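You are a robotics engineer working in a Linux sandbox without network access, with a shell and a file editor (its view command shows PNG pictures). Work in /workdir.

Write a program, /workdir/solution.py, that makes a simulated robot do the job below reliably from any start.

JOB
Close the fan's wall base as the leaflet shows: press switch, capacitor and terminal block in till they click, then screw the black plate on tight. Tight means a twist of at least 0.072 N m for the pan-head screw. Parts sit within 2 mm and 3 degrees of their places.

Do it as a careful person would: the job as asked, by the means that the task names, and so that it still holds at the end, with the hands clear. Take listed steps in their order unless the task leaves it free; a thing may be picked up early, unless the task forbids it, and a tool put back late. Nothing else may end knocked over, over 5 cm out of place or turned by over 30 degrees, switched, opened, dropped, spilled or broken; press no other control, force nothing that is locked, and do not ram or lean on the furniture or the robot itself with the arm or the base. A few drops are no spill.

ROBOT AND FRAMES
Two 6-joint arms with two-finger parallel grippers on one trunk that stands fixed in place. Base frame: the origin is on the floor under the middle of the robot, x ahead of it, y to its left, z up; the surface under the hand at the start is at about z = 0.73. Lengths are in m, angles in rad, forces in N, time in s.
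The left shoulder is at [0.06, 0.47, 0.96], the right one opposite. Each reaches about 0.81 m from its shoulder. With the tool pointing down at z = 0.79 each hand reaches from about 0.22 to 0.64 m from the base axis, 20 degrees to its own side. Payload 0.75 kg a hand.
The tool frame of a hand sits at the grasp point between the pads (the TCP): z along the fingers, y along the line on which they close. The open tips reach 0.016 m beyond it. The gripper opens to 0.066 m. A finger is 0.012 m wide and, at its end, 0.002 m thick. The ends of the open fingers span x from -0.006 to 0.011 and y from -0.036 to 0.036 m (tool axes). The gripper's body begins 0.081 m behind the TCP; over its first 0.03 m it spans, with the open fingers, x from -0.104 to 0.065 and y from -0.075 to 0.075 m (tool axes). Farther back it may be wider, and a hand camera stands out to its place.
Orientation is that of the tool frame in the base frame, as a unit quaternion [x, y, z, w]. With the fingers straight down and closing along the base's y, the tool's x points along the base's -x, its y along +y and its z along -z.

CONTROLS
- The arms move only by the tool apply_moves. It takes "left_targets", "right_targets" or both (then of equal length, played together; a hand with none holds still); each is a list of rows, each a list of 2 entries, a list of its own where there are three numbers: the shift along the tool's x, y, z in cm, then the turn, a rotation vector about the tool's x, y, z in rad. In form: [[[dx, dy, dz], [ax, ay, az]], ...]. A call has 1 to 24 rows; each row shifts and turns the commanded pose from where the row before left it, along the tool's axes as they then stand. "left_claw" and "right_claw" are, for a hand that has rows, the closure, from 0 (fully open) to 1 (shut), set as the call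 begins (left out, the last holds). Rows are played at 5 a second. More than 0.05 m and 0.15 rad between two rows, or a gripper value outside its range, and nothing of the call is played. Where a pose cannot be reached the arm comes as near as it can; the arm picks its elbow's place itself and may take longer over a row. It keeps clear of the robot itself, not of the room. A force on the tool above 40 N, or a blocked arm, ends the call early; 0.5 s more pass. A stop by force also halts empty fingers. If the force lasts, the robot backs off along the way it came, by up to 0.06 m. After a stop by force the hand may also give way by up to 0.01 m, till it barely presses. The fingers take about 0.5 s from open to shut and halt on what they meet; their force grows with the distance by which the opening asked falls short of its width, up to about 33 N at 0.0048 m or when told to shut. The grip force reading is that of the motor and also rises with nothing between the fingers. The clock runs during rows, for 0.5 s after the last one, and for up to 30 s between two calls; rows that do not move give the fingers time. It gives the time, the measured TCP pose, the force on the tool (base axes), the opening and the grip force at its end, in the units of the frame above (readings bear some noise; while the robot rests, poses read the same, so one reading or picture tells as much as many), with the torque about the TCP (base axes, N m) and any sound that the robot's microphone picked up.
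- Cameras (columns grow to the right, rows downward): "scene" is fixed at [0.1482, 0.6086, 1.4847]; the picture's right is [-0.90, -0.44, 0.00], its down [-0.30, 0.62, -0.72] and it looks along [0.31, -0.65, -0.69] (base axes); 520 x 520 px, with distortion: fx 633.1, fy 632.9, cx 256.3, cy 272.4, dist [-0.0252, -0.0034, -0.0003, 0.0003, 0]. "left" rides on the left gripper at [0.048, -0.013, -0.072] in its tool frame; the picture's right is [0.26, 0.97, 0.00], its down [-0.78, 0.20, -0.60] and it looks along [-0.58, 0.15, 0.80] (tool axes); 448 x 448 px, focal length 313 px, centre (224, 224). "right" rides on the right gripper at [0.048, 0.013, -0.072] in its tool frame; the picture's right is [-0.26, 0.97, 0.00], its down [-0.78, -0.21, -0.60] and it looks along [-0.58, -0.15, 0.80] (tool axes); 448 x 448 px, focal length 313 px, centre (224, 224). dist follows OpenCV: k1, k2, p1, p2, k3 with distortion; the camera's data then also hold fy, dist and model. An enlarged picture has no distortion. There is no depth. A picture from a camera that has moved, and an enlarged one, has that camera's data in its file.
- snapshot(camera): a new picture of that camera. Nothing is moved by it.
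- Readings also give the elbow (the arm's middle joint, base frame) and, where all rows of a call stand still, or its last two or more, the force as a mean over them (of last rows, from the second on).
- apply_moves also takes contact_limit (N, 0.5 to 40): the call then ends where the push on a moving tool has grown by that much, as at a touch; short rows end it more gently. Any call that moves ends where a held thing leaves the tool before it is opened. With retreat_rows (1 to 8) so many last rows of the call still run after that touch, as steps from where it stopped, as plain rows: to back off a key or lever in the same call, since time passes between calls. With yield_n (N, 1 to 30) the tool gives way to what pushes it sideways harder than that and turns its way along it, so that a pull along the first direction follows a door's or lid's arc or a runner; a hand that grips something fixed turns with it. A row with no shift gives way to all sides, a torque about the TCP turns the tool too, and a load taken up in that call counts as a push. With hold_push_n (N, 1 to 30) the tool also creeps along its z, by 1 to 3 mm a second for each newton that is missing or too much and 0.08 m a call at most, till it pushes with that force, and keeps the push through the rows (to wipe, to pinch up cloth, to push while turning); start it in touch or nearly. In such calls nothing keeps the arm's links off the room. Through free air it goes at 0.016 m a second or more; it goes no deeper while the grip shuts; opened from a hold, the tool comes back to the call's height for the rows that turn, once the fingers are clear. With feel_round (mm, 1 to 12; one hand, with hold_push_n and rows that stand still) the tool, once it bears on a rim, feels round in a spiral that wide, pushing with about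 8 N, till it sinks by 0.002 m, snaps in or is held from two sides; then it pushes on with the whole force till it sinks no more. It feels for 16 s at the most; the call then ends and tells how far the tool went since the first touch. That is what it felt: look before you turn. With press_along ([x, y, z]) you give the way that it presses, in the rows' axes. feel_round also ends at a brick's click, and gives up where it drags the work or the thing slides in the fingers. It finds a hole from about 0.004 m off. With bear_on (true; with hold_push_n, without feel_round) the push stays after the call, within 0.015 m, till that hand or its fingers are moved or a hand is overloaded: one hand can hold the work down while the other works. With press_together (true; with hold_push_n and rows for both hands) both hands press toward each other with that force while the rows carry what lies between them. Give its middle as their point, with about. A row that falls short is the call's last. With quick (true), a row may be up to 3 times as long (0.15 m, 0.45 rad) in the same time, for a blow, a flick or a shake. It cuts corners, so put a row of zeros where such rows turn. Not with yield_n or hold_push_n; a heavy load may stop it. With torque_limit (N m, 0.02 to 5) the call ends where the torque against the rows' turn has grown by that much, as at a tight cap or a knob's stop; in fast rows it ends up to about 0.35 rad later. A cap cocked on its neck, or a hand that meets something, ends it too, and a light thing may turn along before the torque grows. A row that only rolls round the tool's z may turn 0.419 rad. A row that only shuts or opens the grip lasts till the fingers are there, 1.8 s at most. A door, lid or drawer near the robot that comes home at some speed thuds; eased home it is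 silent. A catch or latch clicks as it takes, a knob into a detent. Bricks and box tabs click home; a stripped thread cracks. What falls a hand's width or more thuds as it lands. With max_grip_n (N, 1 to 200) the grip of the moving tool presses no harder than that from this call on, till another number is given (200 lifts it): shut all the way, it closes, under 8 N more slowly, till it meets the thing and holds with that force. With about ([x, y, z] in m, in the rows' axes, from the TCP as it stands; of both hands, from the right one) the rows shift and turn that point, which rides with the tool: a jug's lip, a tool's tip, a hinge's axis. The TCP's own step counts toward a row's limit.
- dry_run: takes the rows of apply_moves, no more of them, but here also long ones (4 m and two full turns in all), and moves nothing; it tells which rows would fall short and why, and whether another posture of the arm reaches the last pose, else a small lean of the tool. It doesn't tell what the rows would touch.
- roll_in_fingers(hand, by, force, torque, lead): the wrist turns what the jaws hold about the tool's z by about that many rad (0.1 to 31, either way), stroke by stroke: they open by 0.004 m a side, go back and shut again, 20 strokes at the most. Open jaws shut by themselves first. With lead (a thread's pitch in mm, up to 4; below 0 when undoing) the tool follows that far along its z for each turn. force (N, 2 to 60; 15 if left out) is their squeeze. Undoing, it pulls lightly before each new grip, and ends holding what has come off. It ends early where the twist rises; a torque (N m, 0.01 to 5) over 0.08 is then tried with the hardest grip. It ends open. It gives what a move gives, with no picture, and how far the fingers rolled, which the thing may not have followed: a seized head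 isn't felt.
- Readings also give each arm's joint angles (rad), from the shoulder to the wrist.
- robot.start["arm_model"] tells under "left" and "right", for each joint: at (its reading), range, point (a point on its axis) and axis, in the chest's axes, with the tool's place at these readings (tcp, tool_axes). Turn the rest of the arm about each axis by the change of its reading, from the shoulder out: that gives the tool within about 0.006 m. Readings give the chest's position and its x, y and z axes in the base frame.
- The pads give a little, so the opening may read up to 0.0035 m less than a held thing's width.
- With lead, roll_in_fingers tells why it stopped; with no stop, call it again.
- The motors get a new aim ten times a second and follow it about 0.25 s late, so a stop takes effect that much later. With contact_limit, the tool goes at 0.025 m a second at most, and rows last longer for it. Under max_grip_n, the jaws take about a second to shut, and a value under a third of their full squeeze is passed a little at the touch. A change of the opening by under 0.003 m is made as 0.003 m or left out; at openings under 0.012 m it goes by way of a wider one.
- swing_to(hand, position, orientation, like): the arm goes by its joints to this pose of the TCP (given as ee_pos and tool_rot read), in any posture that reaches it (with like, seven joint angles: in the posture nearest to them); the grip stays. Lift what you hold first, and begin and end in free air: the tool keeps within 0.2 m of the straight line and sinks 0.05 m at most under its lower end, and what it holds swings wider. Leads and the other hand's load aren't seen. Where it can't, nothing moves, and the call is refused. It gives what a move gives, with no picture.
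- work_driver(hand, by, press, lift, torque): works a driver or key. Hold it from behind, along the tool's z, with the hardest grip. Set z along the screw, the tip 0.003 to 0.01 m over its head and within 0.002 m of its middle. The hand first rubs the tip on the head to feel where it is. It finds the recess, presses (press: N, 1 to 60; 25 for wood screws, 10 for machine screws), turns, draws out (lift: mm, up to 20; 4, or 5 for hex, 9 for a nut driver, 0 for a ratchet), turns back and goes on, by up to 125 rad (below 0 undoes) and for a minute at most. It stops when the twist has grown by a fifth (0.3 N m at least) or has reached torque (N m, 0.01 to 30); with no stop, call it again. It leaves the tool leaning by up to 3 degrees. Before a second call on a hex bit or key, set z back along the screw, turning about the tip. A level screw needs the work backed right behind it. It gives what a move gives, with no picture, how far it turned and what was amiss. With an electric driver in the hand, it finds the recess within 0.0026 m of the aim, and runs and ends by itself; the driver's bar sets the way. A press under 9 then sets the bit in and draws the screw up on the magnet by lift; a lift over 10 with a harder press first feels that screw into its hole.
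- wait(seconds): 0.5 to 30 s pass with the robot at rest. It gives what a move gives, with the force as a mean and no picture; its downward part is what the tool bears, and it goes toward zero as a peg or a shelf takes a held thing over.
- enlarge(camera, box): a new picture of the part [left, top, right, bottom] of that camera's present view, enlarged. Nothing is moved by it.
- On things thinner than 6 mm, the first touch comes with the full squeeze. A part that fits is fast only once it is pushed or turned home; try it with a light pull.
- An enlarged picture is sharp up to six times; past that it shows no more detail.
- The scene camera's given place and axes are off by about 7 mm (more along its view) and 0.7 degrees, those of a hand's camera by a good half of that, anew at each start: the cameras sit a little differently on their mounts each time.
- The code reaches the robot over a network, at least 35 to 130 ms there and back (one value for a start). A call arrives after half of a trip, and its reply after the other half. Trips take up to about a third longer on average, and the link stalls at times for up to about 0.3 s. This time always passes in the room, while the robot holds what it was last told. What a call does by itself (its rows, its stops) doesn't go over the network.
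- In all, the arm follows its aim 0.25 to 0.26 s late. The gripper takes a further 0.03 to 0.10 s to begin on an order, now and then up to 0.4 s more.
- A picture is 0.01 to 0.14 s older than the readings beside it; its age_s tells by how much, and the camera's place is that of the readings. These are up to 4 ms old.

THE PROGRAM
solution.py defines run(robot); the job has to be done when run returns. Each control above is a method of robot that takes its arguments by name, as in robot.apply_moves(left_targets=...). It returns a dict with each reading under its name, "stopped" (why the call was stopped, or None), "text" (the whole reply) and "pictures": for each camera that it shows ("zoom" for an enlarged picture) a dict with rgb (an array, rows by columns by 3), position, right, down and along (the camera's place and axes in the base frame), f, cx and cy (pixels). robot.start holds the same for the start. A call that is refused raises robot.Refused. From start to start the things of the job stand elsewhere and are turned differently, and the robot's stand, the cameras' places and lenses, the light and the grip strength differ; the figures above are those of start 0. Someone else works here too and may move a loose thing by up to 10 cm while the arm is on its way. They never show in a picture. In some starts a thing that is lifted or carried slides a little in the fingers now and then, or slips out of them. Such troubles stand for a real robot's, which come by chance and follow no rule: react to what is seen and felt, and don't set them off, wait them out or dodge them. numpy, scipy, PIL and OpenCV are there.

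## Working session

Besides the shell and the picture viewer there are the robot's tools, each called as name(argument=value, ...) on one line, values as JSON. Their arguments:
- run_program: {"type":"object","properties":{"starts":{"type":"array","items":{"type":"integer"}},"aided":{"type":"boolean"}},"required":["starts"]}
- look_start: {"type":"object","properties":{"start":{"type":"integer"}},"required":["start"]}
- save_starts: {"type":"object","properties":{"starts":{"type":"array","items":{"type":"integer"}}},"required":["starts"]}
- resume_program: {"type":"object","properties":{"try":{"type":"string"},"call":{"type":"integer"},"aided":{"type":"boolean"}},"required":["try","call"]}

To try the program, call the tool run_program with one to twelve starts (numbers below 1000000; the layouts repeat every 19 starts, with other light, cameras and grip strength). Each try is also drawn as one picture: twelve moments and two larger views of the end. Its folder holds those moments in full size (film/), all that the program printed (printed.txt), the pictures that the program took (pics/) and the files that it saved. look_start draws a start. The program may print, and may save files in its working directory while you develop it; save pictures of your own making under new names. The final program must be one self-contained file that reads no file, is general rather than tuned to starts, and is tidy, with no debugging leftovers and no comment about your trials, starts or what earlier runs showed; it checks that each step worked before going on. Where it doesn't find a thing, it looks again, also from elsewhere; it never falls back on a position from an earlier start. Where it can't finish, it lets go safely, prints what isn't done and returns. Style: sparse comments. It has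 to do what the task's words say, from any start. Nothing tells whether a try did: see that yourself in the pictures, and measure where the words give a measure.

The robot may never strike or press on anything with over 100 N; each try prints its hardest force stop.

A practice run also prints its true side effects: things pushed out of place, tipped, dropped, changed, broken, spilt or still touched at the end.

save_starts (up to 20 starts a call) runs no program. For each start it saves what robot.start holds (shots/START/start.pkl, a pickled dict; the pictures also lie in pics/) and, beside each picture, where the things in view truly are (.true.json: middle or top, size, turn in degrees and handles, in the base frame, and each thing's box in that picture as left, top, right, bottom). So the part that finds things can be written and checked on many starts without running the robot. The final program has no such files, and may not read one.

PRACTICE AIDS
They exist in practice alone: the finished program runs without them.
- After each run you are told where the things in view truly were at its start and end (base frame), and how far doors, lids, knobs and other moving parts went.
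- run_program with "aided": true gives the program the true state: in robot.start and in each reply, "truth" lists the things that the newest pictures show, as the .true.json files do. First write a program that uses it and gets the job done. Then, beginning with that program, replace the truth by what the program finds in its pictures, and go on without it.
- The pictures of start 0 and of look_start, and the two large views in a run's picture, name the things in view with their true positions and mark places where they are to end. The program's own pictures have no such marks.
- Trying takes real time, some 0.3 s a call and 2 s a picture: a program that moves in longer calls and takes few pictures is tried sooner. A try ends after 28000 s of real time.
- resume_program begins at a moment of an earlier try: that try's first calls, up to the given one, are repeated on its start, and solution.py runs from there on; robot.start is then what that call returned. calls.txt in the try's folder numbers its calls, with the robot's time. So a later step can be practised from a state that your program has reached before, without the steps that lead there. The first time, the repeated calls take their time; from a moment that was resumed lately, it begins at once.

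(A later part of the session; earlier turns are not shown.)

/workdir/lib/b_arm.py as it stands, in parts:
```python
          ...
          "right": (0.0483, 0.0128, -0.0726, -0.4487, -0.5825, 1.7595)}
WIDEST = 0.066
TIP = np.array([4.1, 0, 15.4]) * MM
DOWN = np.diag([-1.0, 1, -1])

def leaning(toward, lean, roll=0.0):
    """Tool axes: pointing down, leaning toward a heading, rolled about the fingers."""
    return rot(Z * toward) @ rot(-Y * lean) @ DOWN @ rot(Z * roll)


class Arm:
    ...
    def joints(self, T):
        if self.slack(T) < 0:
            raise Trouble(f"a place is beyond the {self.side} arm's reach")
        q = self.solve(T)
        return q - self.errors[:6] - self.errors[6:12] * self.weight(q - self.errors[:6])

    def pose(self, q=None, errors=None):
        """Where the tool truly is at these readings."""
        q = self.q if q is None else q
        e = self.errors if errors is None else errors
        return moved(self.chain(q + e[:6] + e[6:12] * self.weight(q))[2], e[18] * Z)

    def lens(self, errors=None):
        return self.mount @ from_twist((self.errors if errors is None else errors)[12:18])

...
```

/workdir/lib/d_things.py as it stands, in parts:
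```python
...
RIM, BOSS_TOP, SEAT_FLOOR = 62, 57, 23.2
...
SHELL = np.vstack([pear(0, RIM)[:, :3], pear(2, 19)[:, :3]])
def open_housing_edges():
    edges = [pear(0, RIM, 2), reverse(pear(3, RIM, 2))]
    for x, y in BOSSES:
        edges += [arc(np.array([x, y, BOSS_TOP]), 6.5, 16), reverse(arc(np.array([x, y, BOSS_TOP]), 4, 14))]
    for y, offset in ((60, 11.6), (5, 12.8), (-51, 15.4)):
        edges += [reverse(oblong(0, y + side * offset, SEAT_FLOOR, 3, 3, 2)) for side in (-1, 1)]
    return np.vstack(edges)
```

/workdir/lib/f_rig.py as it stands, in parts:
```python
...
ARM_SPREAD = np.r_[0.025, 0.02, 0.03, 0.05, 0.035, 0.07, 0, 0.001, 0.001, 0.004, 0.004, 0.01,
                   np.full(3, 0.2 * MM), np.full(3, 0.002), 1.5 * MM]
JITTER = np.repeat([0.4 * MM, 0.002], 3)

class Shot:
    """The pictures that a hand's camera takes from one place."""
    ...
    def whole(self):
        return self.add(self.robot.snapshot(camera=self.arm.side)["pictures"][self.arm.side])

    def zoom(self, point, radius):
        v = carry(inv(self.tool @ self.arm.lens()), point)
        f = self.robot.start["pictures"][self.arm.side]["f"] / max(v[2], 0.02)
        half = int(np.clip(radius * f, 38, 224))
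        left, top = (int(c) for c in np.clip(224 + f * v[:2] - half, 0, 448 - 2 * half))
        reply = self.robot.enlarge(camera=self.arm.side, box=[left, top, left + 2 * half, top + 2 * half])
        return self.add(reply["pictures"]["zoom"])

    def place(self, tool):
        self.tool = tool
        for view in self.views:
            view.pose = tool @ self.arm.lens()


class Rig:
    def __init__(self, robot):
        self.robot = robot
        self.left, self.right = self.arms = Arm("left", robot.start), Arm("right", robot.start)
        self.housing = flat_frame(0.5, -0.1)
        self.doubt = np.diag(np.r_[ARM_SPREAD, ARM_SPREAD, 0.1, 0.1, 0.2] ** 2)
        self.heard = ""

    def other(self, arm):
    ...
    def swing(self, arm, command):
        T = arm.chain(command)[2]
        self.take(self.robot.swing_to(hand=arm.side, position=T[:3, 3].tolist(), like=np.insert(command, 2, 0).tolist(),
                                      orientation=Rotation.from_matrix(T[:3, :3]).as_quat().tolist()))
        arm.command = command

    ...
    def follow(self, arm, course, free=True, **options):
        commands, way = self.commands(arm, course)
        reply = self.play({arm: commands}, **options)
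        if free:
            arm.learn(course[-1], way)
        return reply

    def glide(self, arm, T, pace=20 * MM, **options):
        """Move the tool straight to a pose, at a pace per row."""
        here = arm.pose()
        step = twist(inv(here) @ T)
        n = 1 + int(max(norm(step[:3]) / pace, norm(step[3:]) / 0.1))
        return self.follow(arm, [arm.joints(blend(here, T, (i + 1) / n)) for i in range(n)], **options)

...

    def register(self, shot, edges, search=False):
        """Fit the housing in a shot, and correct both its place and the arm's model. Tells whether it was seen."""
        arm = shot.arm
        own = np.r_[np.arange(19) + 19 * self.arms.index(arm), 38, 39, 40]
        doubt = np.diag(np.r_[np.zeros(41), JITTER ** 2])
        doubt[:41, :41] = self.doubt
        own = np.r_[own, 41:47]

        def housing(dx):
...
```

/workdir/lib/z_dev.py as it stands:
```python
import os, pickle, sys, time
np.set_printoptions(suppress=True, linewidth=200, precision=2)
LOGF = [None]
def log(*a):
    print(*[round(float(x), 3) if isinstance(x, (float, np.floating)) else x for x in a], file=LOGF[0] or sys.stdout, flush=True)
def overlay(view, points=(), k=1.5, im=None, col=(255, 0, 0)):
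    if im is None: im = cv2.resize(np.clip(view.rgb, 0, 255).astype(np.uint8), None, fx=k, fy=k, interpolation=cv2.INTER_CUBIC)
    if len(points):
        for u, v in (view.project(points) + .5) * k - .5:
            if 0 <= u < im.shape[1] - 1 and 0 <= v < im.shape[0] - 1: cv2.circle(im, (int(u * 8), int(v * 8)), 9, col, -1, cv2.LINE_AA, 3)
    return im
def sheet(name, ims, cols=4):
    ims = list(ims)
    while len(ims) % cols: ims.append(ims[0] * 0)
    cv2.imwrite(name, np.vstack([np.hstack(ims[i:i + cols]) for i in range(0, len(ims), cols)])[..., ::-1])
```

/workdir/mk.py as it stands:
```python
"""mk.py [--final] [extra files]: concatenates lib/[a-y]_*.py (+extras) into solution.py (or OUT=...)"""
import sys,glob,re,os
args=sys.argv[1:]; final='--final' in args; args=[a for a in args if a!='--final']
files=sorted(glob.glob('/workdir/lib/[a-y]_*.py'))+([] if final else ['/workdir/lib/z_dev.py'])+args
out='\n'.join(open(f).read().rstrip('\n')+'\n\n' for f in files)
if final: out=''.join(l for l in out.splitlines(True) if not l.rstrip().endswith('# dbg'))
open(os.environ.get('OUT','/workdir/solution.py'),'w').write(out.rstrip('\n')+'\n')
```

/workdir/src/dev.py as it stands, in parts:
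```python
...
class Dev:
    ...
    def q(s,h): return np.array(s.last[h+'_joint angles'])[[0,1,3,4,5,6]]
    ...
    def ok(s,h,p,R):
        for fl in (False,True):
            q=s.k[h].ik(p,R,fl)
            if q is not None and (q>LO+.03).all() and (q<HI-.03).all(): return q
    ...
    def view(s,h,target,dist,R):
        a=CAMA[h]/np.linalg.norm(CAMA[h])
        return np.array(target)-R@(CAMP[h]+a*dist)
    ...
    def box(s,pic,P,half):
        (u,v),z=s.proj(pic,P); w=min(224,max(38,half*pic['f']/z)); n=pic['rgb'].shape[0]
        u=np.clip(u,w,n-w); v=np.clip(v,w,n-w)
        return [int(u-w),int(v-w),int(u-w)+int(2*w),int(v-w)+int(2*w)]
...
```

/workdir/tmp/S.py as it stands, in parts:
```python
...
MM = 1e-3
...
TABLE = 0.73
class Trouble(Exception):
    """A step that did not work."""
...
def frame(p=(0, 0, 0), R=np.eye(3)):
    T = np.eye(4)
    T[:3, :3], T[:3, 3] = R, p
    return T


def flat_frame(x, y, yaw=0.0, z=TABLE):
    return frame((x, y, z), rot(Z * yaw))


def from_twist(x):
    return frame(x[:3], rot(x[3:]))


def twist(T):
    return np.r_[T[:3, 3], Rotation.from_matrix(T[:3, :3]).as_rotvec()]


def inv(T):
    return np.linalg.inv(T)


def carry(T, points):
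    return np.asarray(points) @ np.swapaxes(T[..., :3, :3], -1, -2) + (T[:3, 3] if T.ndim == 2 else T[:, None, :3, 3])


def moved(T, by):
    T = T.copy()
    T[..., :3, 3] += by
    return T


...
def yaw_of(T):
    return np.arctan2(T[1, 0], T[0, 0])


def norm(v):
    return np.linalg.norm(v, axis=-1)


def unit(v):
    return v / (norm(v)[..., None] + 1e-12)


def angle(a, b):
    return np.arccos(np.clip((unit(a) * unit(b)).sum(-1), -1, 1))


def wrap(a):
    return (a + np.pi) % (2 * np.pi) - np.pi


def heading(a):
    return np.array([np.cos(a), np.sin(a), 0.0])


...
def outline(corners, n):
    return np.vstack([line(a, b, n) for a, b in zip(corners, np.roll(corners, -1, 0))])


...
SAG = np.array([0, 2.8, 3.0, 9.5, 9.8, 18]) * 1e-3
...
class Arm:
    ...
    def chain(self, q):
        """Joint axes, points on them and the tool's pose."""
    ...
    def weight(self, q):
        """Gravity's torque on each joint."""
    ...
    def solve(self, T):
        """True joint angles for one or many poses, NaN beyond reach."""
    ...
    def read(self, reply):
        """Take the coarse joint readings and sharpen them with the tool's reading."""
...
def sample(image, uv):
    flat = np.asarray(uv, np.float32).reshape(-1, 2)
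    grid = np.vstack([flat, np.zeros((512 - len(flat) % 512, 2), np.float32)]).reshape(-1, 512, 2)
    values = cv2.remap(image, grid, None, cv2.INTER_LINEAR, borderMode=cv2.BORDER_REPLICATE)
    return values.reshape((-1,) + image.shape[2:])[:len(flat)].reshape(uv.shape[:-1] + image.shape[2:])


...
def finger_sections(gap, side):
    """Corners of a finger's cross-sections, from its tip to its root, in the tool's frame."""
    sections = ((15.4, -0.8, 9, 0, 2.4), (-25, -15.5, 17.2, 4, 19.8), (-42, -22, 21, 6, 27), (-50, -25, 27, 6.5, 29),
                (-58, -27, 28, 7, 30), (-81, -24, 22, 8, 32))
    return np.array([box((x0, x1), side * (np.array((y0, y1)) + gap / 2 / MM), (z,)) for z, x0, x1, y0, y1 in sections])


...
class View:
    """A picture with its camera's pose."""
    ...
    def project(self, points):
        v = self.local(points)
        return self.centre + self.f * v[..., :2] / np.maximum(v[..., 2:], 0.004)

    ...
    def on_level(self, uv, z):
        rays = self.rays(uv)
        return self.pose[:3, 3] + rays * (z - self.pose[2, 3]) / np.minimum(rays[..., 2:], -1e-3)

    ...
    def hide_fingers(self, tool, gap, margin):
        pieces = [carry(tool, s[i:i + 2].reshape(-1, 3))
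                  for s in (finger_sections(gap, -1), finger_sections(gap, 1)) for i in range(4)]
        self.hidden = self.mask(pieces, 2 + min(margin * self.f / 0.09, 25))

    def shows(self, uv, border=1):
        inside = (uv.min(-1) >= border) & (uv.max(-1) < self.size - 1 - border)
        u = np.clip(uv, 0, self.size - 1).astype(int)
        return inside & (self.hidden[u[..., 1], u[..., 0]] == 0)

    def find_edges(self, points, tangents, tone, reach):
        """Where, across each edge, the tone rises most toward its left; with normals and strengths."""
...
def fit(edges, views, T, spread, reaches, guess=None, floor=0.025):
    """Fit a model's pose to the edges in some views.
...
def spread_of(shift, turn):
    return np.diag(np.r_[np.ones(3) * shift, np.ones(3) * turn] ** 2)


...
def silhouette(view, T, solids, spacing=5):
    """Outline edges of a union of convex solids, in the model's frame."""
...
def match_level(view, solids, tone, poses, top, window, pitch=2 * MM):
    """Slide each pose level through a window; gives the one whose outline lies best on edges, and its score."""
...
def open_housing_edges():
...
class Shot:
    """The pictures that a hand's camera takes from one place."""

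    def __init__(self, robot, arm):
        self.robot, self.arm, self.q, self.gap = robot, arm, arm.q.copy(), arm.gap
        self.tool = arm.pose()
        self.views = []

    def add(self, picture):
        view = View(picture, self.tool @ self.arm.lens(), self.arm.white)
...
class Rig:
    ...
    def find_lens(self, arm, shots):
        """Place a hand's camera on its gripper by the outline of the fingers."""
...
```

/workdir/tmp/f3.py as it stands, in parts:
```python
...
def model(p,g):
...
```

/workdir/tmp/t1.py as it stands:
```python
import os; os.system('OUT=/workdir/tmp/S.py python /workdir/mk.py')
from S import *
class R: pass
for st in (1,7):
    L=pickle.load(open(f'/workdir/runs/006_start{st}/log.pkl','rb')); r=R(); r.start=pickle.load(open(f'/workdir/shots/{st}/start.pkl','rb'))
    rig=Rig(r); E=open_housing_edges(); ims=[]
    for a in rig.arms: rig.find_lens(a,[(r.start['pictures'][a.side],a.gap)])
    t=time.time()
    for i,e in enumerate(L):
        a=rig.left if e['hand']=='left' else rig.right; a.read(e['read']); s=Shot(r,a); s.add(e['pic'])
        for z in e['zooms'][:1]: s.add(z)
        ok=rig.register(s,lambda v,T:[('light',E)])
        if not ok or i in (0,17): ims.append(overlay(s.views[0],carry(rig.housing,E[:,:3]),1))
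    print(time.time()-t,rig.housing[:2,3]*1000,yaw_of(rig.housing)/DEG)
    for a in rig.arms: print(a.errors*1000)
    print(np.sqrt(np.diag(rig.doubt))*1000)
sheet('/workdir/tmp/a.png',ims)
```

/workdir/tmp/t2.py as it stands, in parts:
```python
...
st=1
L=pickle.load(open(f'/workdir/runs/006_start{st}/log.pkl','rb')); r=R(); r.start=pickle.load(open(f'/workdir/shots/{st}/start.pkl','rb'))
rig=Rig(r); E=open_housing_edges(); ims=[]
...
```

View /workdir/tmp/a.png

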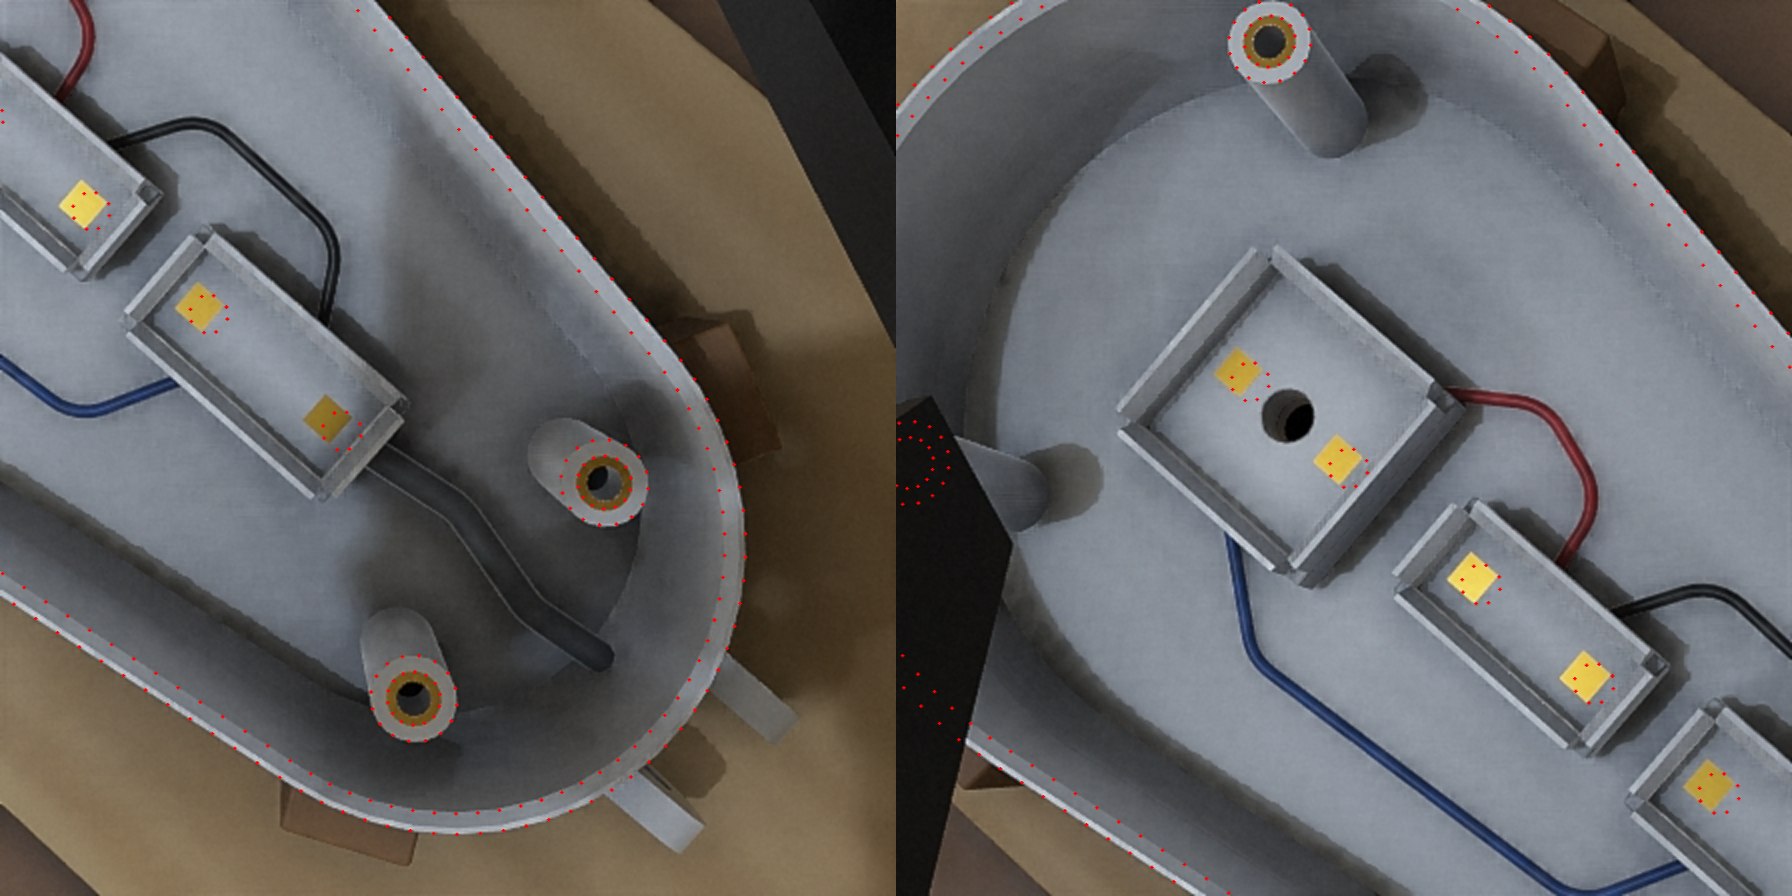

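```bash
cd /workdir/tmp; cat > t3.py <<'E'
import sys; sys.path.insert(0,'/workdir/src')
from S import *
par,V=pickle.load(open('ba.pkl','rb'))
E=open_housing_edges(); H=frame((0,.0145,0))
out=[];R=[]
for k,v in enumerate(V):
    if v['inl']<.68: continue
    e=v['e']; c=v['cs'][0]; P=frame(c.p,c.R); vs=[View(p,P) for p in [e['pic']]+e['zooms']]
    for w in vs: w.hidden=(sample(v['fing'].astype(np.float32),vs[0].project(w.on_level(np.stack(np.meshgrid(np.arange(448.),np.arange(448.)),-1),0)))>0).astype(np.uint8)
    T,I,sh=fit(lambda a,b:[('light',E)],vs,H,spread_of(.02,.05),np.array([2.5,1.5,1,.7,.5])*MM)
    T2,I,sh2=fit(lambda a,b:[('light',E)],vs[:1],H,spread_of(.02,.05),np.array([2.5,1.5,1,.7,.5])*MM)
    if k<12: print(k,twist(inv(H)@T)*1000,round(sh,2),twist(inv(H)@T2)*1000,round(sh2,2))
    for w in vs[1:]:
        p=carry(T,E[:,:3]); f,n,s=w.find_edges(p,E[:,3:]@T[:3,:3].T,'light',5); ok=(s>.025)&w.shows(w.project(p),8)
        out_n=unit(np.cross(Z,E[:,3:])); d=((w.on_level(f,p[:,2:])-p)*out_n).sum(1)/MM
        facing=(unit(P[:3,3]-p)*out_n).sum(1)
        R.append(np.where(ok[:,None],np.c_[d,facing,s],np.nan))
R=np.array(R); groups={'outer':slice(0,168),'inner':slice(168,336),'boss':np.concatenate([336+30*i+np.arange(16) for i in range(4)]),'ring':np.concatenate([352+30*i+np.arange(14) for i in range(4)]),'pad':slice(456,None)}
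for g,s in groups.items():
    r=R[:,s].reshape(-1,3); r=r[~np.isnan(r[:,0])]
    print(g,[(round(float(np.median(r[m,0])),2),round(float(np.median(abs(r[m,0]-np.median(r[m,0])))),2),round(float(np.median(r[m,2])),2)) for a,b in ((-1,-.4),(-.4,-.15),(-.15,0),(0,.15),(.15,.4),(.4,1)) for m in [(r[:,1]>a)&(r[:,1]<b)]])
print(np.nanmedian(R[:,:168:3,0],0)); print(np.nanmedian(R[:,168:336:3,0],0))
E
python t3.py 2>&1 | grep -v Warn
```

```text
0 [-0.19  0.36 -0.31  0.95  5.24 -0.38] 0.74 [ -0.7    0.26   0.57 -13.58  16.66  -0.6 ] 0.76
1 [-1.08  0.17 -0.67 -3.97 20.26  0.2 ] 0.69 [-1.01 -0.06  0.09 -5.   20.13  0.46] 0.7
2 [-0.55  0.07 -0.21 -5.3  10.95  0.97] 0.58 [-1.35  0.16 -0.05 -2.95 27.12  0.57] 0.61
3 [-0.23  0.9  -0.74  3.79 -1.57 -0.96] 0.6 [-0.49  0.65 -0.13  3.14  1.99  0.09] 0.64
4 [ 0.03  0.23  0.09 -1.05  0.58 -0.23] 0.66 [-0.01  0.2   0.32 -0.12  2.04 -0.7 ] 0.67
5 [ 0.05  0.26  0.01 -0.86  0.43  0.38] 0.65 [-0.15 -0.01  0.6  -0.67  3.58  1.64] 0.65
6 [ 0.01  0.14  0.12 -1.35 -0.57  0.14] 0.65 [-0.23 -0.19  0.69 -0.84  1.3   0.6 ] 0.67
7 [ 0.08  0.17  0.13 -1.62 -2.02 -0.47] 0.58 [-0.02  0.12  0.52 -0.28 -5.31  1.49] 0.6
8 [ 0.06  0.06  0.24 -2.17 -2.   -0.86] 0.56 [-0.15 -0.19  0.72 -2.69 -4.38  0.58] 0.54
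9 [-0.11 -0.02  0.31 -2.35 -1.74 -0.81] 0.63 [-0.13  0.4   0.23  1.56 -0.61  0.83] 0.68
10 [ 0.05  0.17  0.14 -1.61 -1.64 -0.34] 0.57 [-0.07 -0.07  0.68 -1.76 -3.91  0.5 ] 0.59
11 [ 0.12  0.19  0.15 -2.05 -2.74 -0.98] 0.53 [ 0.1   0.29  0.36 -1.36 -6.14  0.48] 0.53
outer [(0.03, 0.03, 0.16), (0.04, 0.04, 0.16), (-0.02, 0.12, 0.2), (-0.05, 0.06, 0.47), (-0.03, 0.04, 0.27), (0.01, 0.06, 0.3)]
inner [(-1.53, 0.8, 0.09), (-0.38, 0.18, 0.07), (-0.12, 0.13, 0.06), (0.22, 0.24, 0.15), (0.87, 0.14, 0.23), (1.21, 0.5, 0.17)]
boss [(-0.19, 0.12, 0.23), (-0.08, 0.08, 0.22), (-0.09, 0.08, 0.22), (-0.07, 0.06, 0.26), (-0.05, 0.06, 0.25), (-0.01, 0.09, 0.25)]
ring [(-0.17, 0.09, 0.42), (-0.12, 0.08, 0.45), (-0.1, 0.09, 0.44), (-0.11, 0.07, 0.44), (-0.12, 0.06, 0.46), (-0.12, 0.07, 0.45)]
pad [(0.04, 1.0, 0.24), (0.73, 0.67, 0.26), (-0.0, 0.28, 0.23), (-0.31, 0.35, 0.21), (-0.36, 1.14, 0.18), (0.84, 0.92, 0.35)]
[ 0.04  0.08  0.02  0.02  0.    0.02  0.03 -0.    0.03 -0.01  0.02 -0.01  0.01  0.01  0.01  0.05  0.08  0.09  0.1   0.05 -0.01 -0.02 -0.01 -0.   -0.   -0.    0.   -0.01 -0.02 -0.01 -0.02 -0.02  0.09
  0.03  0.07 -0.03  0.05  0.02  0.05  0.07 -0.02  0.08  0.01  0.05 -0.04 -0.04 -0.05 -0.05 -0.03 -0.05 -0.04 -0.05 -0.06 -0.03  0.   -0.  ]
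[-1.4  -1.44 -1.15 -1.03 -0.23 -0.15 -0.68  0.76 -0.32 -0.   -0.18  0.75 -0.01 -0.35 -0.02 -0.47 -0.85 -0.28 -0.11 -0.21 -0.07 -0.08 -0.11 -0.04 -0.14 -0.1  -0.15 -0.16 -0.2  -0.11 -0.13 -0.21 -0.22
 -0.17 -0.1   0.07  0.33 -0.14 -0.4  -0.37 -0.76 -1.04 -0.99 -0.96 -0.62 -0.69 -0.49 -0.72 -0.79 -0.81 -1.   -1.03 -1.04 -0.99 -1.07 -1.26]
```

```bash
cd /workdir; sed -i 's/edges = \[pear(0, RIM, 2), reverse(pear(3, RIM, 2))\]/edges = [pear(0, RIM, 2)]/; s/6.5, 16), reverse(arc(np.array(\[x, y, BOSS_TOP\]), 4, 14))/6.43, 16), reverse(arc(np.array([x, y, BOSS_TOP]), 4.1, 14))/; s/SEAT_FLOOR, 3, 3, 2/SEAT_FLOOR, 3, 3, 3/' lib/d_things.py; cd tmp; python t1.py | cut -c1-150 | awk 'NR%2==1 || !/register/'
```

```text
lens left [ 5.05  1.29 -3.79  3.4   4.6   2.89] 1.0
lens right [ 3.79 -2.73 -2.53 -3.72  0.29  4.09] 0.922
register right unsure 146.5 share 0.76 odd 1.0 jitter [-0.    0.    0.   -0.03  0.01 -0.03]
register right unsure 1.0 share 0.63 odd 1.7 jitter [ 0.21 -0.14  0.07 -1.73  0.13 -0.06]
register right unsure 1.0 share 0.68 odd 2.4 jitter [ 0.1  -0.34  0.18 -1.21 -0.92  1.78]
register right unsure 1.0 share 0.68 odd 2.0 jitter [-0.23 -0.43  0.19 -1.63 -0.35  0.8 ]
register right unsure 0.9 share 0.70 odd 2.5 jitter [-0.16 -0.6   0.12 -2.79 -0.03  0.96]
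register right unsure 0.9 share 0.69 odd 1.6 jitter [-0.15 -0.39 -0.16 -1.47  0.77 -0.06]
register right unsure 1.0 share 0.69 odd 3.0 jitter [-0.77 -0.13 -0.34 -0.96  0.72  0.92]
register right unsure 0.9 share 0.69 odd 1.7 jitter [-0.49  0.09 -0.2  -0.91  0.29  0.52]
register right unsure 0.9 share 0.73 odd 3.8 jitter [ 0.64  0.74 -0.28  0.92  3.25  0.77]
register right unsure 1.5 share 0.78 odd 2.2 jitter [ 0.53  0.11 -0.25  0.64 -1.   -1.13]
register right unsure 0.9 share 0.84 odd 1.9 jitter [ 0.37  0.5  -0.29  0.76  0.11  0.08]
register left unsure 35.2 share 0.69 odd 2.1 jitter [-0.    0.02  0.01  0.23  0.04 -0.06]
register left unsure 1.4 share 0.66 odd 4.4 jitter [-0.12 -0.91 -0.02 -2.66  2.95 -0.42]
register left unsure 1.0 share 0.66 odd 2.6 jitter [-0.72 -0.25 -0.29  1.16  0.51  0.51]
register left unsure 0.9 share 0.66 odd 1.2 jitter [ 0.06 -0.13 -0.22  0.63  0.4   1.33]
register left unsure 1.0 share 0.76 odd 1.6 jitter [-0.12 -0.09  0.39 -0.43 -0.81  0.64]
register left unsure 1.0 share 0.66 odd 1.6 jitter [-0.06  0.2  -0.4  -0.66  0.07 -0.78]
2.6784329414367676 [461.3  -45.49] -0.47247072388757694
[ 16.18   2.63  -5.52 -17.21 -12.68  83.53   0.    -0.72   0.64   0.68   0.28   3.89  -0.12   0.54   0.37  -1.36  -1.27  -0.18  -2.45]
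[-13.73  -8.51   3.34  24.32  22.2  -86.07   0.     0.12  -0.06   0.38  -3.21   6.82   0.23   0.61   0.33   1.54   2.46   0.05  -2.16]
[1.08 5.96 4.68 0.9  1.71 2.88 0.   0.47 0.96 3.03 3.43 9.18 0.15 0.15 0.18 0.71 1.3  1.62 0.98 1.17 4.6  3.71 0.8  0.74 2.79 0.   0.35 0.88 3.05 2.57
 0.62 1.47]
lens left [ 2.62 -0.36 -2.11  2.91  2.61 -0.31] 0.984
lens right [-0.21  2.38  0.22  2.52  1.14 -1.13] 0.766
register right unsure 5.4 share 0.59 odd 1.9 jitter [-0.06 -0.03 -0.13 -0.68  0.58  1.25]
register right unsure 1.1 share 0.53 odd 1.7 jitter [-0.06 -0.51 -0.01  0.59 -0.25  0.45]
register right unsure 1.8 share 0.60 odd 2.7 jitter [-0.39 -0.36 -0.02 -0.79 -0.29 -0.13]
register right unsure 1.0 share 0.65 odd 2.6 jitter [-0.17 -0.69  0.16 -2.22  0.74  0.11]
register right unsure 0.9 share 0.61 odd 1.6 jitter [-0.17 -0.28 -0.14 -2.03 -0.03  0.13]
register right unsure 0.8 share 0.62 odd 2.9 jitter [-0.28 -0.6  -0.46 -2.93  0.2   0.48]
register right unsure 0.9 share 0.64 odd 2.9 jitter [-0.92 -0.   -0.36 -1.04 -0.28  0.62]
register right unsure 1.0 share 0.68 odd 3.1 jitter [-0.22  0.41  0.48 -0.52  3.83  0.11]
register right unsure 1.0 share 0.64 odd 2.8 jitter [ 0.13 -0.03 -0.4   2.84 -2.15  2.48]
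register right unsure 0.9 share 0.76 odd 2.3 jitter [ 0.59  0.36 -0.36  0.28 -0.88  0.1 ]
register right unsure 0.9 share 0.82 odd 2.1 jitter [-0.26  0.11  0.1  -0.39 -2.93  1.35]
register left unsure 1.3 share 0.44 odd 3.6 jitter [ 0.57  0.18 -0.54 -0.64 -0.17 -0.96]
register left unsure 2.4 share 0.44 odd 3.3 jitter [-0.32  0.26  0.34 -0.51  0.68 -0.48]
register left unsure 2.3 share 0.31 odd 2.4 jitter [ 0.1   0.11  0.19 -1.35  1.17 -0.04]
register left unsure 3.0 share 0.70 odd 5.0 jitter [-0.05  0.5   0.33  2.27  0.26 -0.28]
register left unsure 1.2 share 0.68 odd 2.9 jitter [-0.32  0.52 -0.03 -0.14 -0.37  0.41]
register left unsure 0.9 share 0.86 odd 2.5 jitter [-0.26 -0.7   0.01  1.59 -0.18  0.7 ]
2.70149302482605 [465.26 -44.93] -0.5021609035736243
[ 22.83  17.64 -15.83 -59.28  -9.92 -14.55   0.    -0.67  -0.26  -1.67   5.99   0.59   0.07   0.43   0.15   0.5   -2.02  -1.92  -1.19]
[-17.76  -8.92  -1.41  41.92   9.62  -8.87   0.     0.12  -0.18   1.19  -4.12  11.08   0.25   0.55   0.28  -0.31   2.35   0.34  -3.13]
[1.25 6.93 5.55 1.57 2.03 3.32 0.   0.59 0.97 3.61 3.65 9.92 0.17 0.17 0.2  1.04 1.52 1.73 1.17 1.55 4.76 3.79 0.84 0.75 2.92 0.   0.35 0.88 3.07 2.58
 0.78 1.67]
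```

```bash
cd /workdir/tmp; cat > t4.py <<'E'
import sys; sys.path.insert(0,'/workdir/src')
from S import *
import S
from scipy.optimize import least_squares
S.log=lambda *a:None
par,V=pickle.load(open('ba.pkl','rb'))
E=open_housing_edges(); H=frame((0,.0145,0))
class R: pass
rigs={}
for st in (1,7):
    r=R(); r.start=pickle.load(open(f'/workdir/shots/{st}/start.pkl','rb')); rig=rigs[f'006_start{st}']=Rig(r)
    for a in rig.arms: rig.find_lens(a,[(r.start['pictures'][a.side],a.gap)])
M=[]
for k,v in enumerate(V):
    if v['inl']<.6: continue
    e=v['e']; c=v['cs'][0]; P=frame(c.p,c.R); rig=rigs[v['run']]; a=rig.left if e['hand']=='left' else rig.right; a.read(e['read'])
    vs=[View(p,P) for p in [e['pic']]+e['zooms']]
    for w in vs: w.hide_fingers(P@inv(a.mount),a.gap,.001)
    T,I,sh=fit(lambda a,b:[('light',E)],vs,H,spread_of(.02,.05),np.array([4,4,2.5,2.5,1.5,1.5,1,.7,.5])*MM)
    qc=a.solve(frame(*e['cmd']))
    if sh>.55: M.append(dict(run=v['run'],a=a,q=a.q.copy(),seen=inv(P)@T,lag=a.q-qc-SAG*a.weight(a.q),g=a.weight(a.q),i=2*(v['run'][-1]=='7')+(e['hand']=='right')))
print(len(M))
def f(x,use):
    o=[]; G=x[30:]
    for m in M:
        a=m['a']; q=m['q']; i=m['i']; g=dict(flex=G[:6],gain=G[6:12],mount=G[12:18] if i%2 else G[18:24],play=G[24:30],link=G[30:33],z=G[33:35],flex2=G[35+6*i:41+6*i],sin=G[59:71],mount2=G[71+6*i:77+6*i])
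        g={k:v*(k in use) for k,v in g.items()}
        qt=q+x[6*i:6*i+6]+(g['flex']+g['flex2'])*m['g']+g['gain']*q*.3+g['play']*np.tanh(m['lag']/.003)+g['sin'][:6]*np.sin(q*2)+g['sin'][6:]*np.cos(q*2)
        ax,pt,T=a.chain(qt); T=moved(T,(pt[2]-pt[1])*g['link'][0]+(pt[3]-pt[2])*g['link'][1]+T[:3,2]*.2*g['link'][2])
        h=x[24+3*(i//2):27+3*(i//2)]; Hh=flat_frame(.463+h[0],-.0435+h[1],h[2],TABLE+g['z'][0])
        seen=m['seen'].copy(); seen[:3,3]*=1+g['z'][1]
        Tm=Hh@inv(seen)@inv(a.mount@from_twist(g['mount']+g['mount2']))
        o.append(twist(inv(T)@Tm)*np.repeat([1000,200],3))
    return np.r_[np.concatenate(o),x[:30]*3,G*30]
x0=np.zeros(125)
for use in ([],['flex'],['mount'],['mount2'],['gain'],['play'],['link'],['z'],['flex2'],['flex','mount','z'],['flex','mount','z','play'],['flex','mount','z','gain'],['flex','mount','z','sin']):
    r=least_squares(f,x0,args=(use,),loss='soft_l1',f_scale=.3,max_nfev=8,x_scale=.01); e=r.fun[:-125].reshape(-1,6); x0[:30]=r.x[:30]
    print(use,'mm',e[:,:3].std(0),'mrad',e[:,3:].std(0)*5,(r.x[30:][abs(r.x[30:])>1e-7]*1000))
E
time python t4.py
```

```text
59
[] mm [1.57 1.95 1.28] mrad [16.02 16.96 23.18] []
['flex'] mm [1.02 1.21 0.99] mrad [6.23 7.76 5.01] [ -0.18   0.19 -20.21  -4.27   2.84]
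['mount'] mm [1.03 1.26 0.96] mrad [5.04 7.03 4.12] [ 0.83  0.1   0.71  1.39  2.08  1.1   0.29  1.06 -0.18 -0.69 -1.01  4.66]
['mount2'] mm [1.01 1.22 0.96] mrad [4.93 6.83 4.04] [ 0.25  1.1   0.09  0.34 -0.3   1.44  0.61  0.12  0.86  1.9   2.3   0.72  0.26  0.96  0.04  0.68  0.9   1.66  1.12 -0.03  0.58  0.31  1.57  1.6 ]
['gain'] mm [1.1  1.05 0.99] mrad [5.22 6.76 3.77] [-27.27  -1.85   3.55   2.35   0.18   0.34]
['play'] mm [1.06 1.25 1.04] mrad [5.37 7.1  4.04] [-0.63 -0.   -0.11 -0.26 -0.07 -0.22]
['link'] mm [0.86 1.4  0.98] mrad [5.06 6.95 4.12] [-3.46  3.39 -7.58]
['z'] mm [1.   1.21 0.95] mrad [5.16 6.73 4.  ] [0.14 4.73]
['flex2'] mm [1.02 1.25 0.99] mrad [5.1  6.87 4.1 ] [ 0.12  0.09 -0.38  0.09  0.21  0.28 -0.73 -0.78 -1.2   0.34  0.28 -0.07 -0.22  0.41  0.24  0.33 -0.32 -0.85 -0.54  0.33]
['flex', 'mount', 'z'] mm [0.96 1.26 0.95] mrad [4.99 6.77 4.02] [ 0.05 -0.15  0.26 -0.38  0.68  0.69  0.57 -0.23  1.52  0.4   1.81 -0.06  1.2  -0.42  0.65  0.26  0.82  1.21  0.56]
['flex', 'mount', 'z', 'play'] mm [0.96 1.23 0.93] mrad [4.98 6.78 3.91] [-0.08 -0.26  1.76 -3.51  6.44  1.03  0.39 -1.4   1.09 -0.26  4.03  0.21  1.2  -1.76  0.52  0.02  2.29  0.01 -0.18  0.03 -0.14  0.28 -0.57  1.27  5.46]
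['flex', 'mount', 'z', 'gain'] mm [0.98 1.18 0.97] mrad [5.07 6.76 3.98] [-0.11 -0.31  0.05 -0.13  0.07 -0.24 -0.01  0.06  0.17 -0.08  0.6   0.75  0.18  0.32  0.53  0.19  1.6   0.11  0.92  0.17  0.18  0.13  0.64  0.99  0.29]
['flex', 'mount', 'z', 'sin'] mm [1.   1.17 0.96] mrad [5.07 6.73 3.95] [-0.07 -0.36  0.09 -0.14  0.08  0.66  0.2   0.17  0.62  0.6   0.98  0.1   0.93  0.02  0.16  0.24  0.47  0.96  0.22 -0.03  0.14 -0.24  0.3  -0.38 -0.38  0.66  0.04 -0.11  0.1  -0.26  0.16]
real	1m59.741s
user	2m6.383s
sys	0m0.252s
```

```bash
cd /workdir; python - <<'E'
p='lib/f_rig.py'; t=open(p).read()
i=t.index("    def register(self")
t=t[:i]+'''    def register(self, shot, edges, which=HOUSING):
        """Fit the housing or the board in a shot, and correct its place and the arm's model. Tells if it was seen."""
        arm, n = shot.arm, len(self.doubt)
        own = np.r_[np.arange(19) + 19 * self.arms.index(arm), np.arange(3) + 38 + 3 * which, n:n + 12]
        doubt = np.diag(np.r_[np.zeros(n), JITTER ** 2])
        doubt[:n, :n] = self.doubt
        middle = frame(Z * (0.05 if which == HOUSING else 0.015))

        def tool(dx):
            return arm.pose(shot.q, arm.errors + dx[:19]) @ from_twist(dx[22:28])

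        def sighted(dx):
            thing = flat_frame(*(self.places[which] + dx[19:22])) @ middle @ from_twist(dx[28:]) @ inv(middle)
            return inv(tool(dx) @ arm.lens(arm.errors + dx[:19])) @ thing

        def slope(dx):
            J, base = np.zeros((6, n + 12)), inv(sighted(dx))
            J[:, own] = np.array([twist(base @ sighted(dx + d)) for d in np.eye(len(own)) * 1e-4]).T / 1e-4
            return J

        change = np.zeros(n + 12)
        shot.place(tool(change[own]))
        J = slope(change[own])
        expected, spread = flat_frame(*self.places[which]), J @ doubt @ J.T
        unsure = np.sqrt(np.trace(spread[:2, :2]) + 0.01 * spread[5, 5])
        guess = find_shell(shot.views[0], expected, spread, unsure) if which == HOUSING and unsure > 4 * MM else None
        reaches = [r * MM for r in (7, 5, 4, 3, 2.5, 2, 1.5, 1, 0.7, 0.5) if r * MM < 3 * unsure + MM]
        T, information, share = fit(edges, shot.views, expected, spread, reaches, guess)
        seen = inv(shot.views[0].pose) @ T
        for _ in range(3):
            J = slope(change[own])
            spread = J @ doubt @ J.T
            surprise = twist(inv(sighted(change[own])) @ seen) + J @ change
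            gain = doubt @ J.T @ np.linalg.inv(spread)
            change = gain @ surprise
        odd = np.sqrt(surprise @ np.linalg.solve(spread, surprise))
        log("register", arm.side, which, "unsure %.1f share %.2f odd %.1f" % (unsure / MM, share, odd), "jitter", change[n:] * 1000)  # dbg
        if share < 0.5 or odd > 7:
            return False
        left_over = np.linalg.inv(np.linalg.inv(spread) + information)
        self.doubt = (doubt - gain @ (spread - left_over) @ gain.T)[:n, :n]
        self.places += change[38:n].reshape(2, 3)
        for k, each in enumerate(self.arms):
            each.errors = each.errors + change[19 * k:19 * k + 19]
        shot.place(arm.pose(shot.q) @ from_twist(change[n:n + 6]))
        return True

    def unsettle(self, shift, turn, play=0.0):
        """Allow for the board having slid with the housing, and for the housing's play in its cradle."""
        self.doubt[38:, 38:] += np.kron(np.ones((2, 2)), np.diag([shift, shift, turn]) ** 2)
        self.doubt[38:41, 38:41] += np.diag([play, play, play / 0.1]) ** 2

    def clearance(self, arm, q):
        """The room between an arm at these readings and all else."""
        other = self.other(arm)
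        T = arm.pose(q)
        own, others = (np.vstack([a.limbs(j), carry(a.pose(j), BULK)]) for a, j in ((arm, q), (other, other.q)))
        room = [self.world.room(T[None], arm.gap)[0], self.world.above(own[:LIMB_POINTS], True).min() - 0.04,
                norm(own[:, None] - others).min() - 0.07]
        if arm.held is not None:
            room.append(self.world.above(carry(T, arm.held), True).min())
        return min(room)

    def route(self, arm, goal):
        """A course of readings to a goal, raised at the shoulder where it has to be."""
        n = 5 + int(abs(goal - arm.q).max() / 0.1)
        share = np.arange(1, n + 1) / n
        ends = self.clearance(arm, arm.q), self.clearance(arm, goal)
        needed = np.minimum(0.025, np.minimum(ends[0] + 0.04 * share, ends[1] + 0.04 * (1 - share)) - 2 * MM)
        direct = arm.q + share[:, None] * (goal - arm.q)
        for rise in (0, 0.08, 0.16, 0.3, 0.5):
            lift = rise * np.eye(6)[1]
            if all(self.clearance(arm, q - lift) >= need for q, need in zip(direct, needed)):
                return list(direct) if rise == 0 else [arm.q - lift, *(direct - lift), goal - lift / 2, goal]
        raise Trouble(f"the {arm.side} arm finds no free way")

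    def travel(self, arm, T, **options):
        self.follow(arm, self.route(arm, arm.joints(T)), **options)

    def park(self, arm):
        self.travel(arm, frame((0.34, -0.4 * arm.sign, 0.99), leaning(0.25 * arm.sign, 0)))

    def vantage(self, arm, target, distance, side=(0, 0, 1), roll=None, avoid=(), pixel=(215, 190)):
        """A tool pose from which the camera sees a target from about the given side, and not along earlier sights."""
        sights = np.array([-Z] + [heading(a) * np.sin(b) - Z * np.cos(b)
                                  for b in np.arange(10, 71, 10) * DEG for a in np.arange(0, 360, 20) * DEG])
        rolls = np.arange(0, 360, 15) * DEG
        sights, rolls = np.repeat(sights, len(rolls), 0), np.tile(rolls, len(sights))
        right = unit(np.cross(sights, np.c_[np.cos(rolls), np.sin(rolls), 0 * rolls]))
        T = np.tile(np.eye(4), (len(sights), 1, 1))
        T[:, :3, :3] = np.stack([right, np.cross(sights, right), sights], -1)
        T[:, :3, 3] = target - distance * sights
        T = T @ from_twist(np.array([0, 0, 0, pixel[1] - 224, 224 - pixel[0], 0]) / 313) @ inv(arm.lens())
        slack, q = arm.slack(T), arm.solve(T)
        cost = angle(-sights, np.array(side, float)) + 0.05 * np.nan_to_num(abs(q - arm.q).sum(1)) - np.minimum(slack, 0.25)
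        if roll is not None:
            cost += 0.5 * abs(wrap(rolls - roll))
        for sight in avoid:
            cost += 2 * np.maximum(0, 0.6 - angle(sights, sight))
        for k in np.argsort(cost + 100 * (slack < 0.08))[:400]:
            if slack[k] >= 0.08 and self.clearance(arm, q[k] - arm.errors[:6]) > 0.02:
                return T[k]
        raise Trouble(f"the {arm.side} camera cannot be brought to look")

    def look(self, arm, target, distance, **wishes):
        self.travel(arm, self.vantage(arm, target, distance, **wishes), gap=None if arm.held is not None else WIDEST, rest=2)
        return Shot(self.robot, arm)
'''
t=t.replace("JITTER = np.repeat([0.4 * MM, 0.002], 3)","JITTER = np.repeat([0.4 * MM, 0.0015, 0.1 * MM, 0.005], 3) * np.r_[np.ones(11), 0.2]\nHOUSING, BOARD = 0, 1")
t=t.replace("""        self.housing = flat_frame(0.5, -0.1)
        self.doubt = np.diag(np.r_[ARM_SPREAD, ARM_SPREAD, 0.1, 0.1, 0.2] ** 2)
        self.heard = ""
""","""        self.places = np.array([(0.5, -0.1, 0.0)] * 2)
        self.doubt = np.diag(np.r_[ARM_SPREAD, ARM_SPREAD, np.zeros(6)] ** 2)
        self.unsettle(0.1, 0.2, MM)
        self.world = World()
        self.heard = ""

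    @property
    def housing(self):
        return flat_frame(*self.places[HOUSING])

    @property
    def board(self):
        return flat_frame(*self.places[BOARD])
""")
open(p,'w').write(t)
p='lib/b_arm.py'; t=open(p).read()
t=t.replace('''    def lens(self, errors''','''    def limbs(self, q):
        """Points along the middle of the forearm and the wrist."""
        _, p, T = self.chain(q + self.errors[:6])
        return np.vstack([np.linspace(p[2], p[3], LIMB_POINTS - 2), p[3] + np.outer([0.04, 0.08], T[:3, 2])])

    def lens(self, errors''').replace("WIDEST = 0.066\n","WIDEST = 0.066\nLIMB_POINTS = 9\n")
open(p,'w').write(t)
E
cat >> lib/d_things.py <<'E'

def find_shell(view, expected, spread, unsure):
    """A rough pose of the housing from its outline."""
    turns = np.arange(-2.5, 2.6, 0.25 if spread[5, 5] > 0.01 else 0.5) * min(np.sqrt(spread[5, 5]), 0.15)
    lifts = np.arange(-2, 3) * min(np.sqrt(spread[2, 2]), 0.012)
    guess = expected
    for window in (min(3 * unsure + 0.01, 0.2), 0.012):
        poses = [flat_frame(*guess[:2, 3], yaw_of(expected) + a, TABLE + z) for a in turns for z in lifts]
        guess, _ = match_level(view, [SHELL], "grey", poses, RIM * MM, window)
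    return fit(lambda v, T: [("grey", silhouette(v, T, [SHELL]))], [view], expected, spread, np.array([7, 5, 3]) * MM, guess)[0]
E
cat > lib/e_world.py <<'E'
# What stands in the way

def hull_points(corners, spacing):
    """Points on the faces of a box."""
    low, high = corners.min(0), corners.max(0)
    grid = np.array(list(itertools.product(*(np.linspace(a, b, 2 + int((b - a) / spacing)) for a, b in zip(low, high)))))
    return grid[(np.isclose(grid, low) | np.isclose(grid, high)).any(1)]


def finger_points(gap):
    """Points on the fingers' ends, and on the rest of them."""
    ends, rest = [], []
    for side in (-1, 1):
        sections = finger_sections(gap, side)
        rings = np.concatenate([sections, (sections[:, [0, 1, 3, 2]] + sections[:, [1, 3, 2, 0]]) / 2], 1)
        ends += list(np.linspace(rings[0], rings[1], 12))
        rest += list(rings[1:]) + list((rings[1:-1] + rings[2:]) / 2)
    return np.vstack(ends), np.vstack(rest)


GRIPPER = (box((-27, 20), (-75, 75), (-81, -112)), box((-104, -58), (-32, 32), (-90, -135)),
           box((40, 64), (-24, 24), (-70, -92)))
BODY = np.vstack([hull_points(corners, 0.016) for corners in GRIPPER])
BULK = np.vstack([*GRIPPER, box((4,), (-25, 25), (10, -35))])


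class World:
    """A map of heights over the table."""

    ORIGIN, CELLS = np.array([0.0, -0.8]), (1600, 1000)

    def __init__(self):
        self.heights = np.full(self.CELLS, TABLE, np.float32)
        self.add(box((0, 185), (-600, 600), (855,)))
        self.finish()

    def copy(self):
        twin = World.__new__(World)
        twin.heights = self.heights.copy()
        return twin

    def cells(self, points):
        return (points[..., :2] - self.ORIGIN) / MM

    def add(self, corners, wall=0):
        """Raise the map to the top of a convex solid, or of a wall of some mm along its outline."""
        uv = self.cells(corners)
        low = np.clip(uv.min(0) - wall - 2, 0, None).astype(int)
        patch = self.heights[low[1]:max(int(uv[:, 1].max()) + wall + 3, 0), low[0]:max(int(uv[:, 0].max()) + wall + 3, 0)]
        if patch.size:
            mask, hull = np.zeros(patch.shape, np.uint8), cv2.convexHull(np.round((uv - low) * 8).astype(np.int32))
            if wall:
                cv2.polylines(mask, [hull], True, 1, wall - 1, shift=3)
            else:
                cv2.fillConvexPoly(mask, hull, 1, shift=3)
            patch[mask > 0] = np.maximum(patch[mask > 0], corners[:, 2].max())

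    def finish(self):
        self.near, self.wide = (cv2.dilate(self.heights, np.ones((n, n), np.uint8)) for n in (3, 13))
        return self

    def level(self, points, heights=None):
        uv = np.clip(self.cells(points) + 0.5, 0, np.array(self.CELLS[::-1]) - 1).astype(int)
        return (self.heights if heights is None else heights)[uv[..., 1], uv[..., 0]]

    def above(self, points, wide=False):
        return points[..., 2] - self.level(points, self.wide if wide else self.near)

    def room(self, tools, gap):
        """The height of the gripper over the map at these poses; its body counts as some mm lower."""
        ends, rest = finger_points(gap)
        return np.minimum(self.above(carry(tools, ends)).min(1),
                          self.above(carry(tools, np.vstack([rest, BODY])), True).min(1) - 4 * MM)

    def sees(self, view, points):
        """Which points the map leaves in a camera's sight."""
        sight = points[:, None] + unit(view.pose[:3, 3] - points)[:, None] * np.arange(3, 90, 2)[:, None] * MM
        return (sight[..., 2] > self.level(sight) - 0.5 * MM).all(1)
E
cat > tmp/x1.py <<'E'
def run(robot):
    LOGF[0]=open('out.txt','w'); rig=Rig(robot); L=[]; E=open_housing_edges()
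    def edges(v,T): return [('light',E)]
    def keep(s,tag):
        L.append(dict(tag=tag,side=s.arm.side,q=s.q,gap=s.gap,tool=s.tool,views=[dict(rgb=v.rgb.astype(np.uint8),f=v.f,cx=v.centre[0]+.5,cy=v.centre[1]+.5,pose=v.pose) for v in s.views],places=rig.places.copy(),mount=s.arm.mount,errors=s.arm.errors))
    for a in rig.arms:
        rig.find_lens(a,[(robot.start['pictures'][a.side],a.gap)])
        rig.swing(a,a.joints(frame((0.34, -0.4 * a.sign, 0.99), leaning(0.25 * a.sign, 0))))
    rig.world.add(box((380,640),(-400,200),(795,))); rig.world.finish()
    for a in (rig.right,rig.left):
        for d,side,roll in ((.33,(0,0,1),None),(.27,(0,0,1),a.sign*1.57),(.24,(-.5,0,1),0),(.24,(0,-.5*a.sign,1),-a.sign*1.57),(.22,(-.5,-.5*a.sign,1),3.14),(.2,(0,0,1),None)):
            s=rig.look(a,carry(rig.housing,(0,0,.05)),d,side=side,roll=roll); s.whole(); s.zoom(carry(rig.housing,(0,0,.05)),.09)
            log(a.q, s.tool[:3,3], 'sight',s.views[0].pose[:3,2]); rig.register(s,edges); keep(s,'cal')
        log(rig.places,a.errors*1000,a.trim*1000)
        if a is rig.right:
            for y in (-.22,-.33):
                for side in ((0,0,1),(-.6,0,1)):
                    P=carry(rig.housing,(0,y,.015)); s=rig.look(a,P,.24,side=side); s.whole(); s.zoom(P,.08); keep(s,'plate')
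        else:
            for x,y in ((0,.17),(.04,.2),(0,.28),(-.04,.34)):
                for side in ((0,0,1),(-.7,0,1),(0,.7,1)):
                    P=carry(rig.housing,(x,y,.015)); s=rig.look(a,P,.2,side=side); s.whole(); s.zoom(P,.06); keep(s,'parts')
        rig.park(a)
    a=rig.left; rng=np.random.default_rng(0)
    for R in (leaning(-1,.15),leaning(-1,.7,3.0-.6)):
        T=frame((.38,.08,.85),R); rig.travel(a,T)
        for i in range(12):
            T2=moved(T,rng.normal(size=3)*[.004,.004,.01]); rig.glide(a,T2); o=[]
            for k in range(5):
                o.append(np.round((carry(a.pose(),TIP)-carry(T2,TIP))*1000,1)); rig.follow(a,[a.joints(T2)])
            log(*o)
        log(a.trim*1000)
    log(robot.snapshot(camera='scene').get('truth'))
    pickle.dump(L,open('log.pkl','wb'))
E
python mk.py tmp/x1.py; python -c "import solution"
```

```text
(no output)
```

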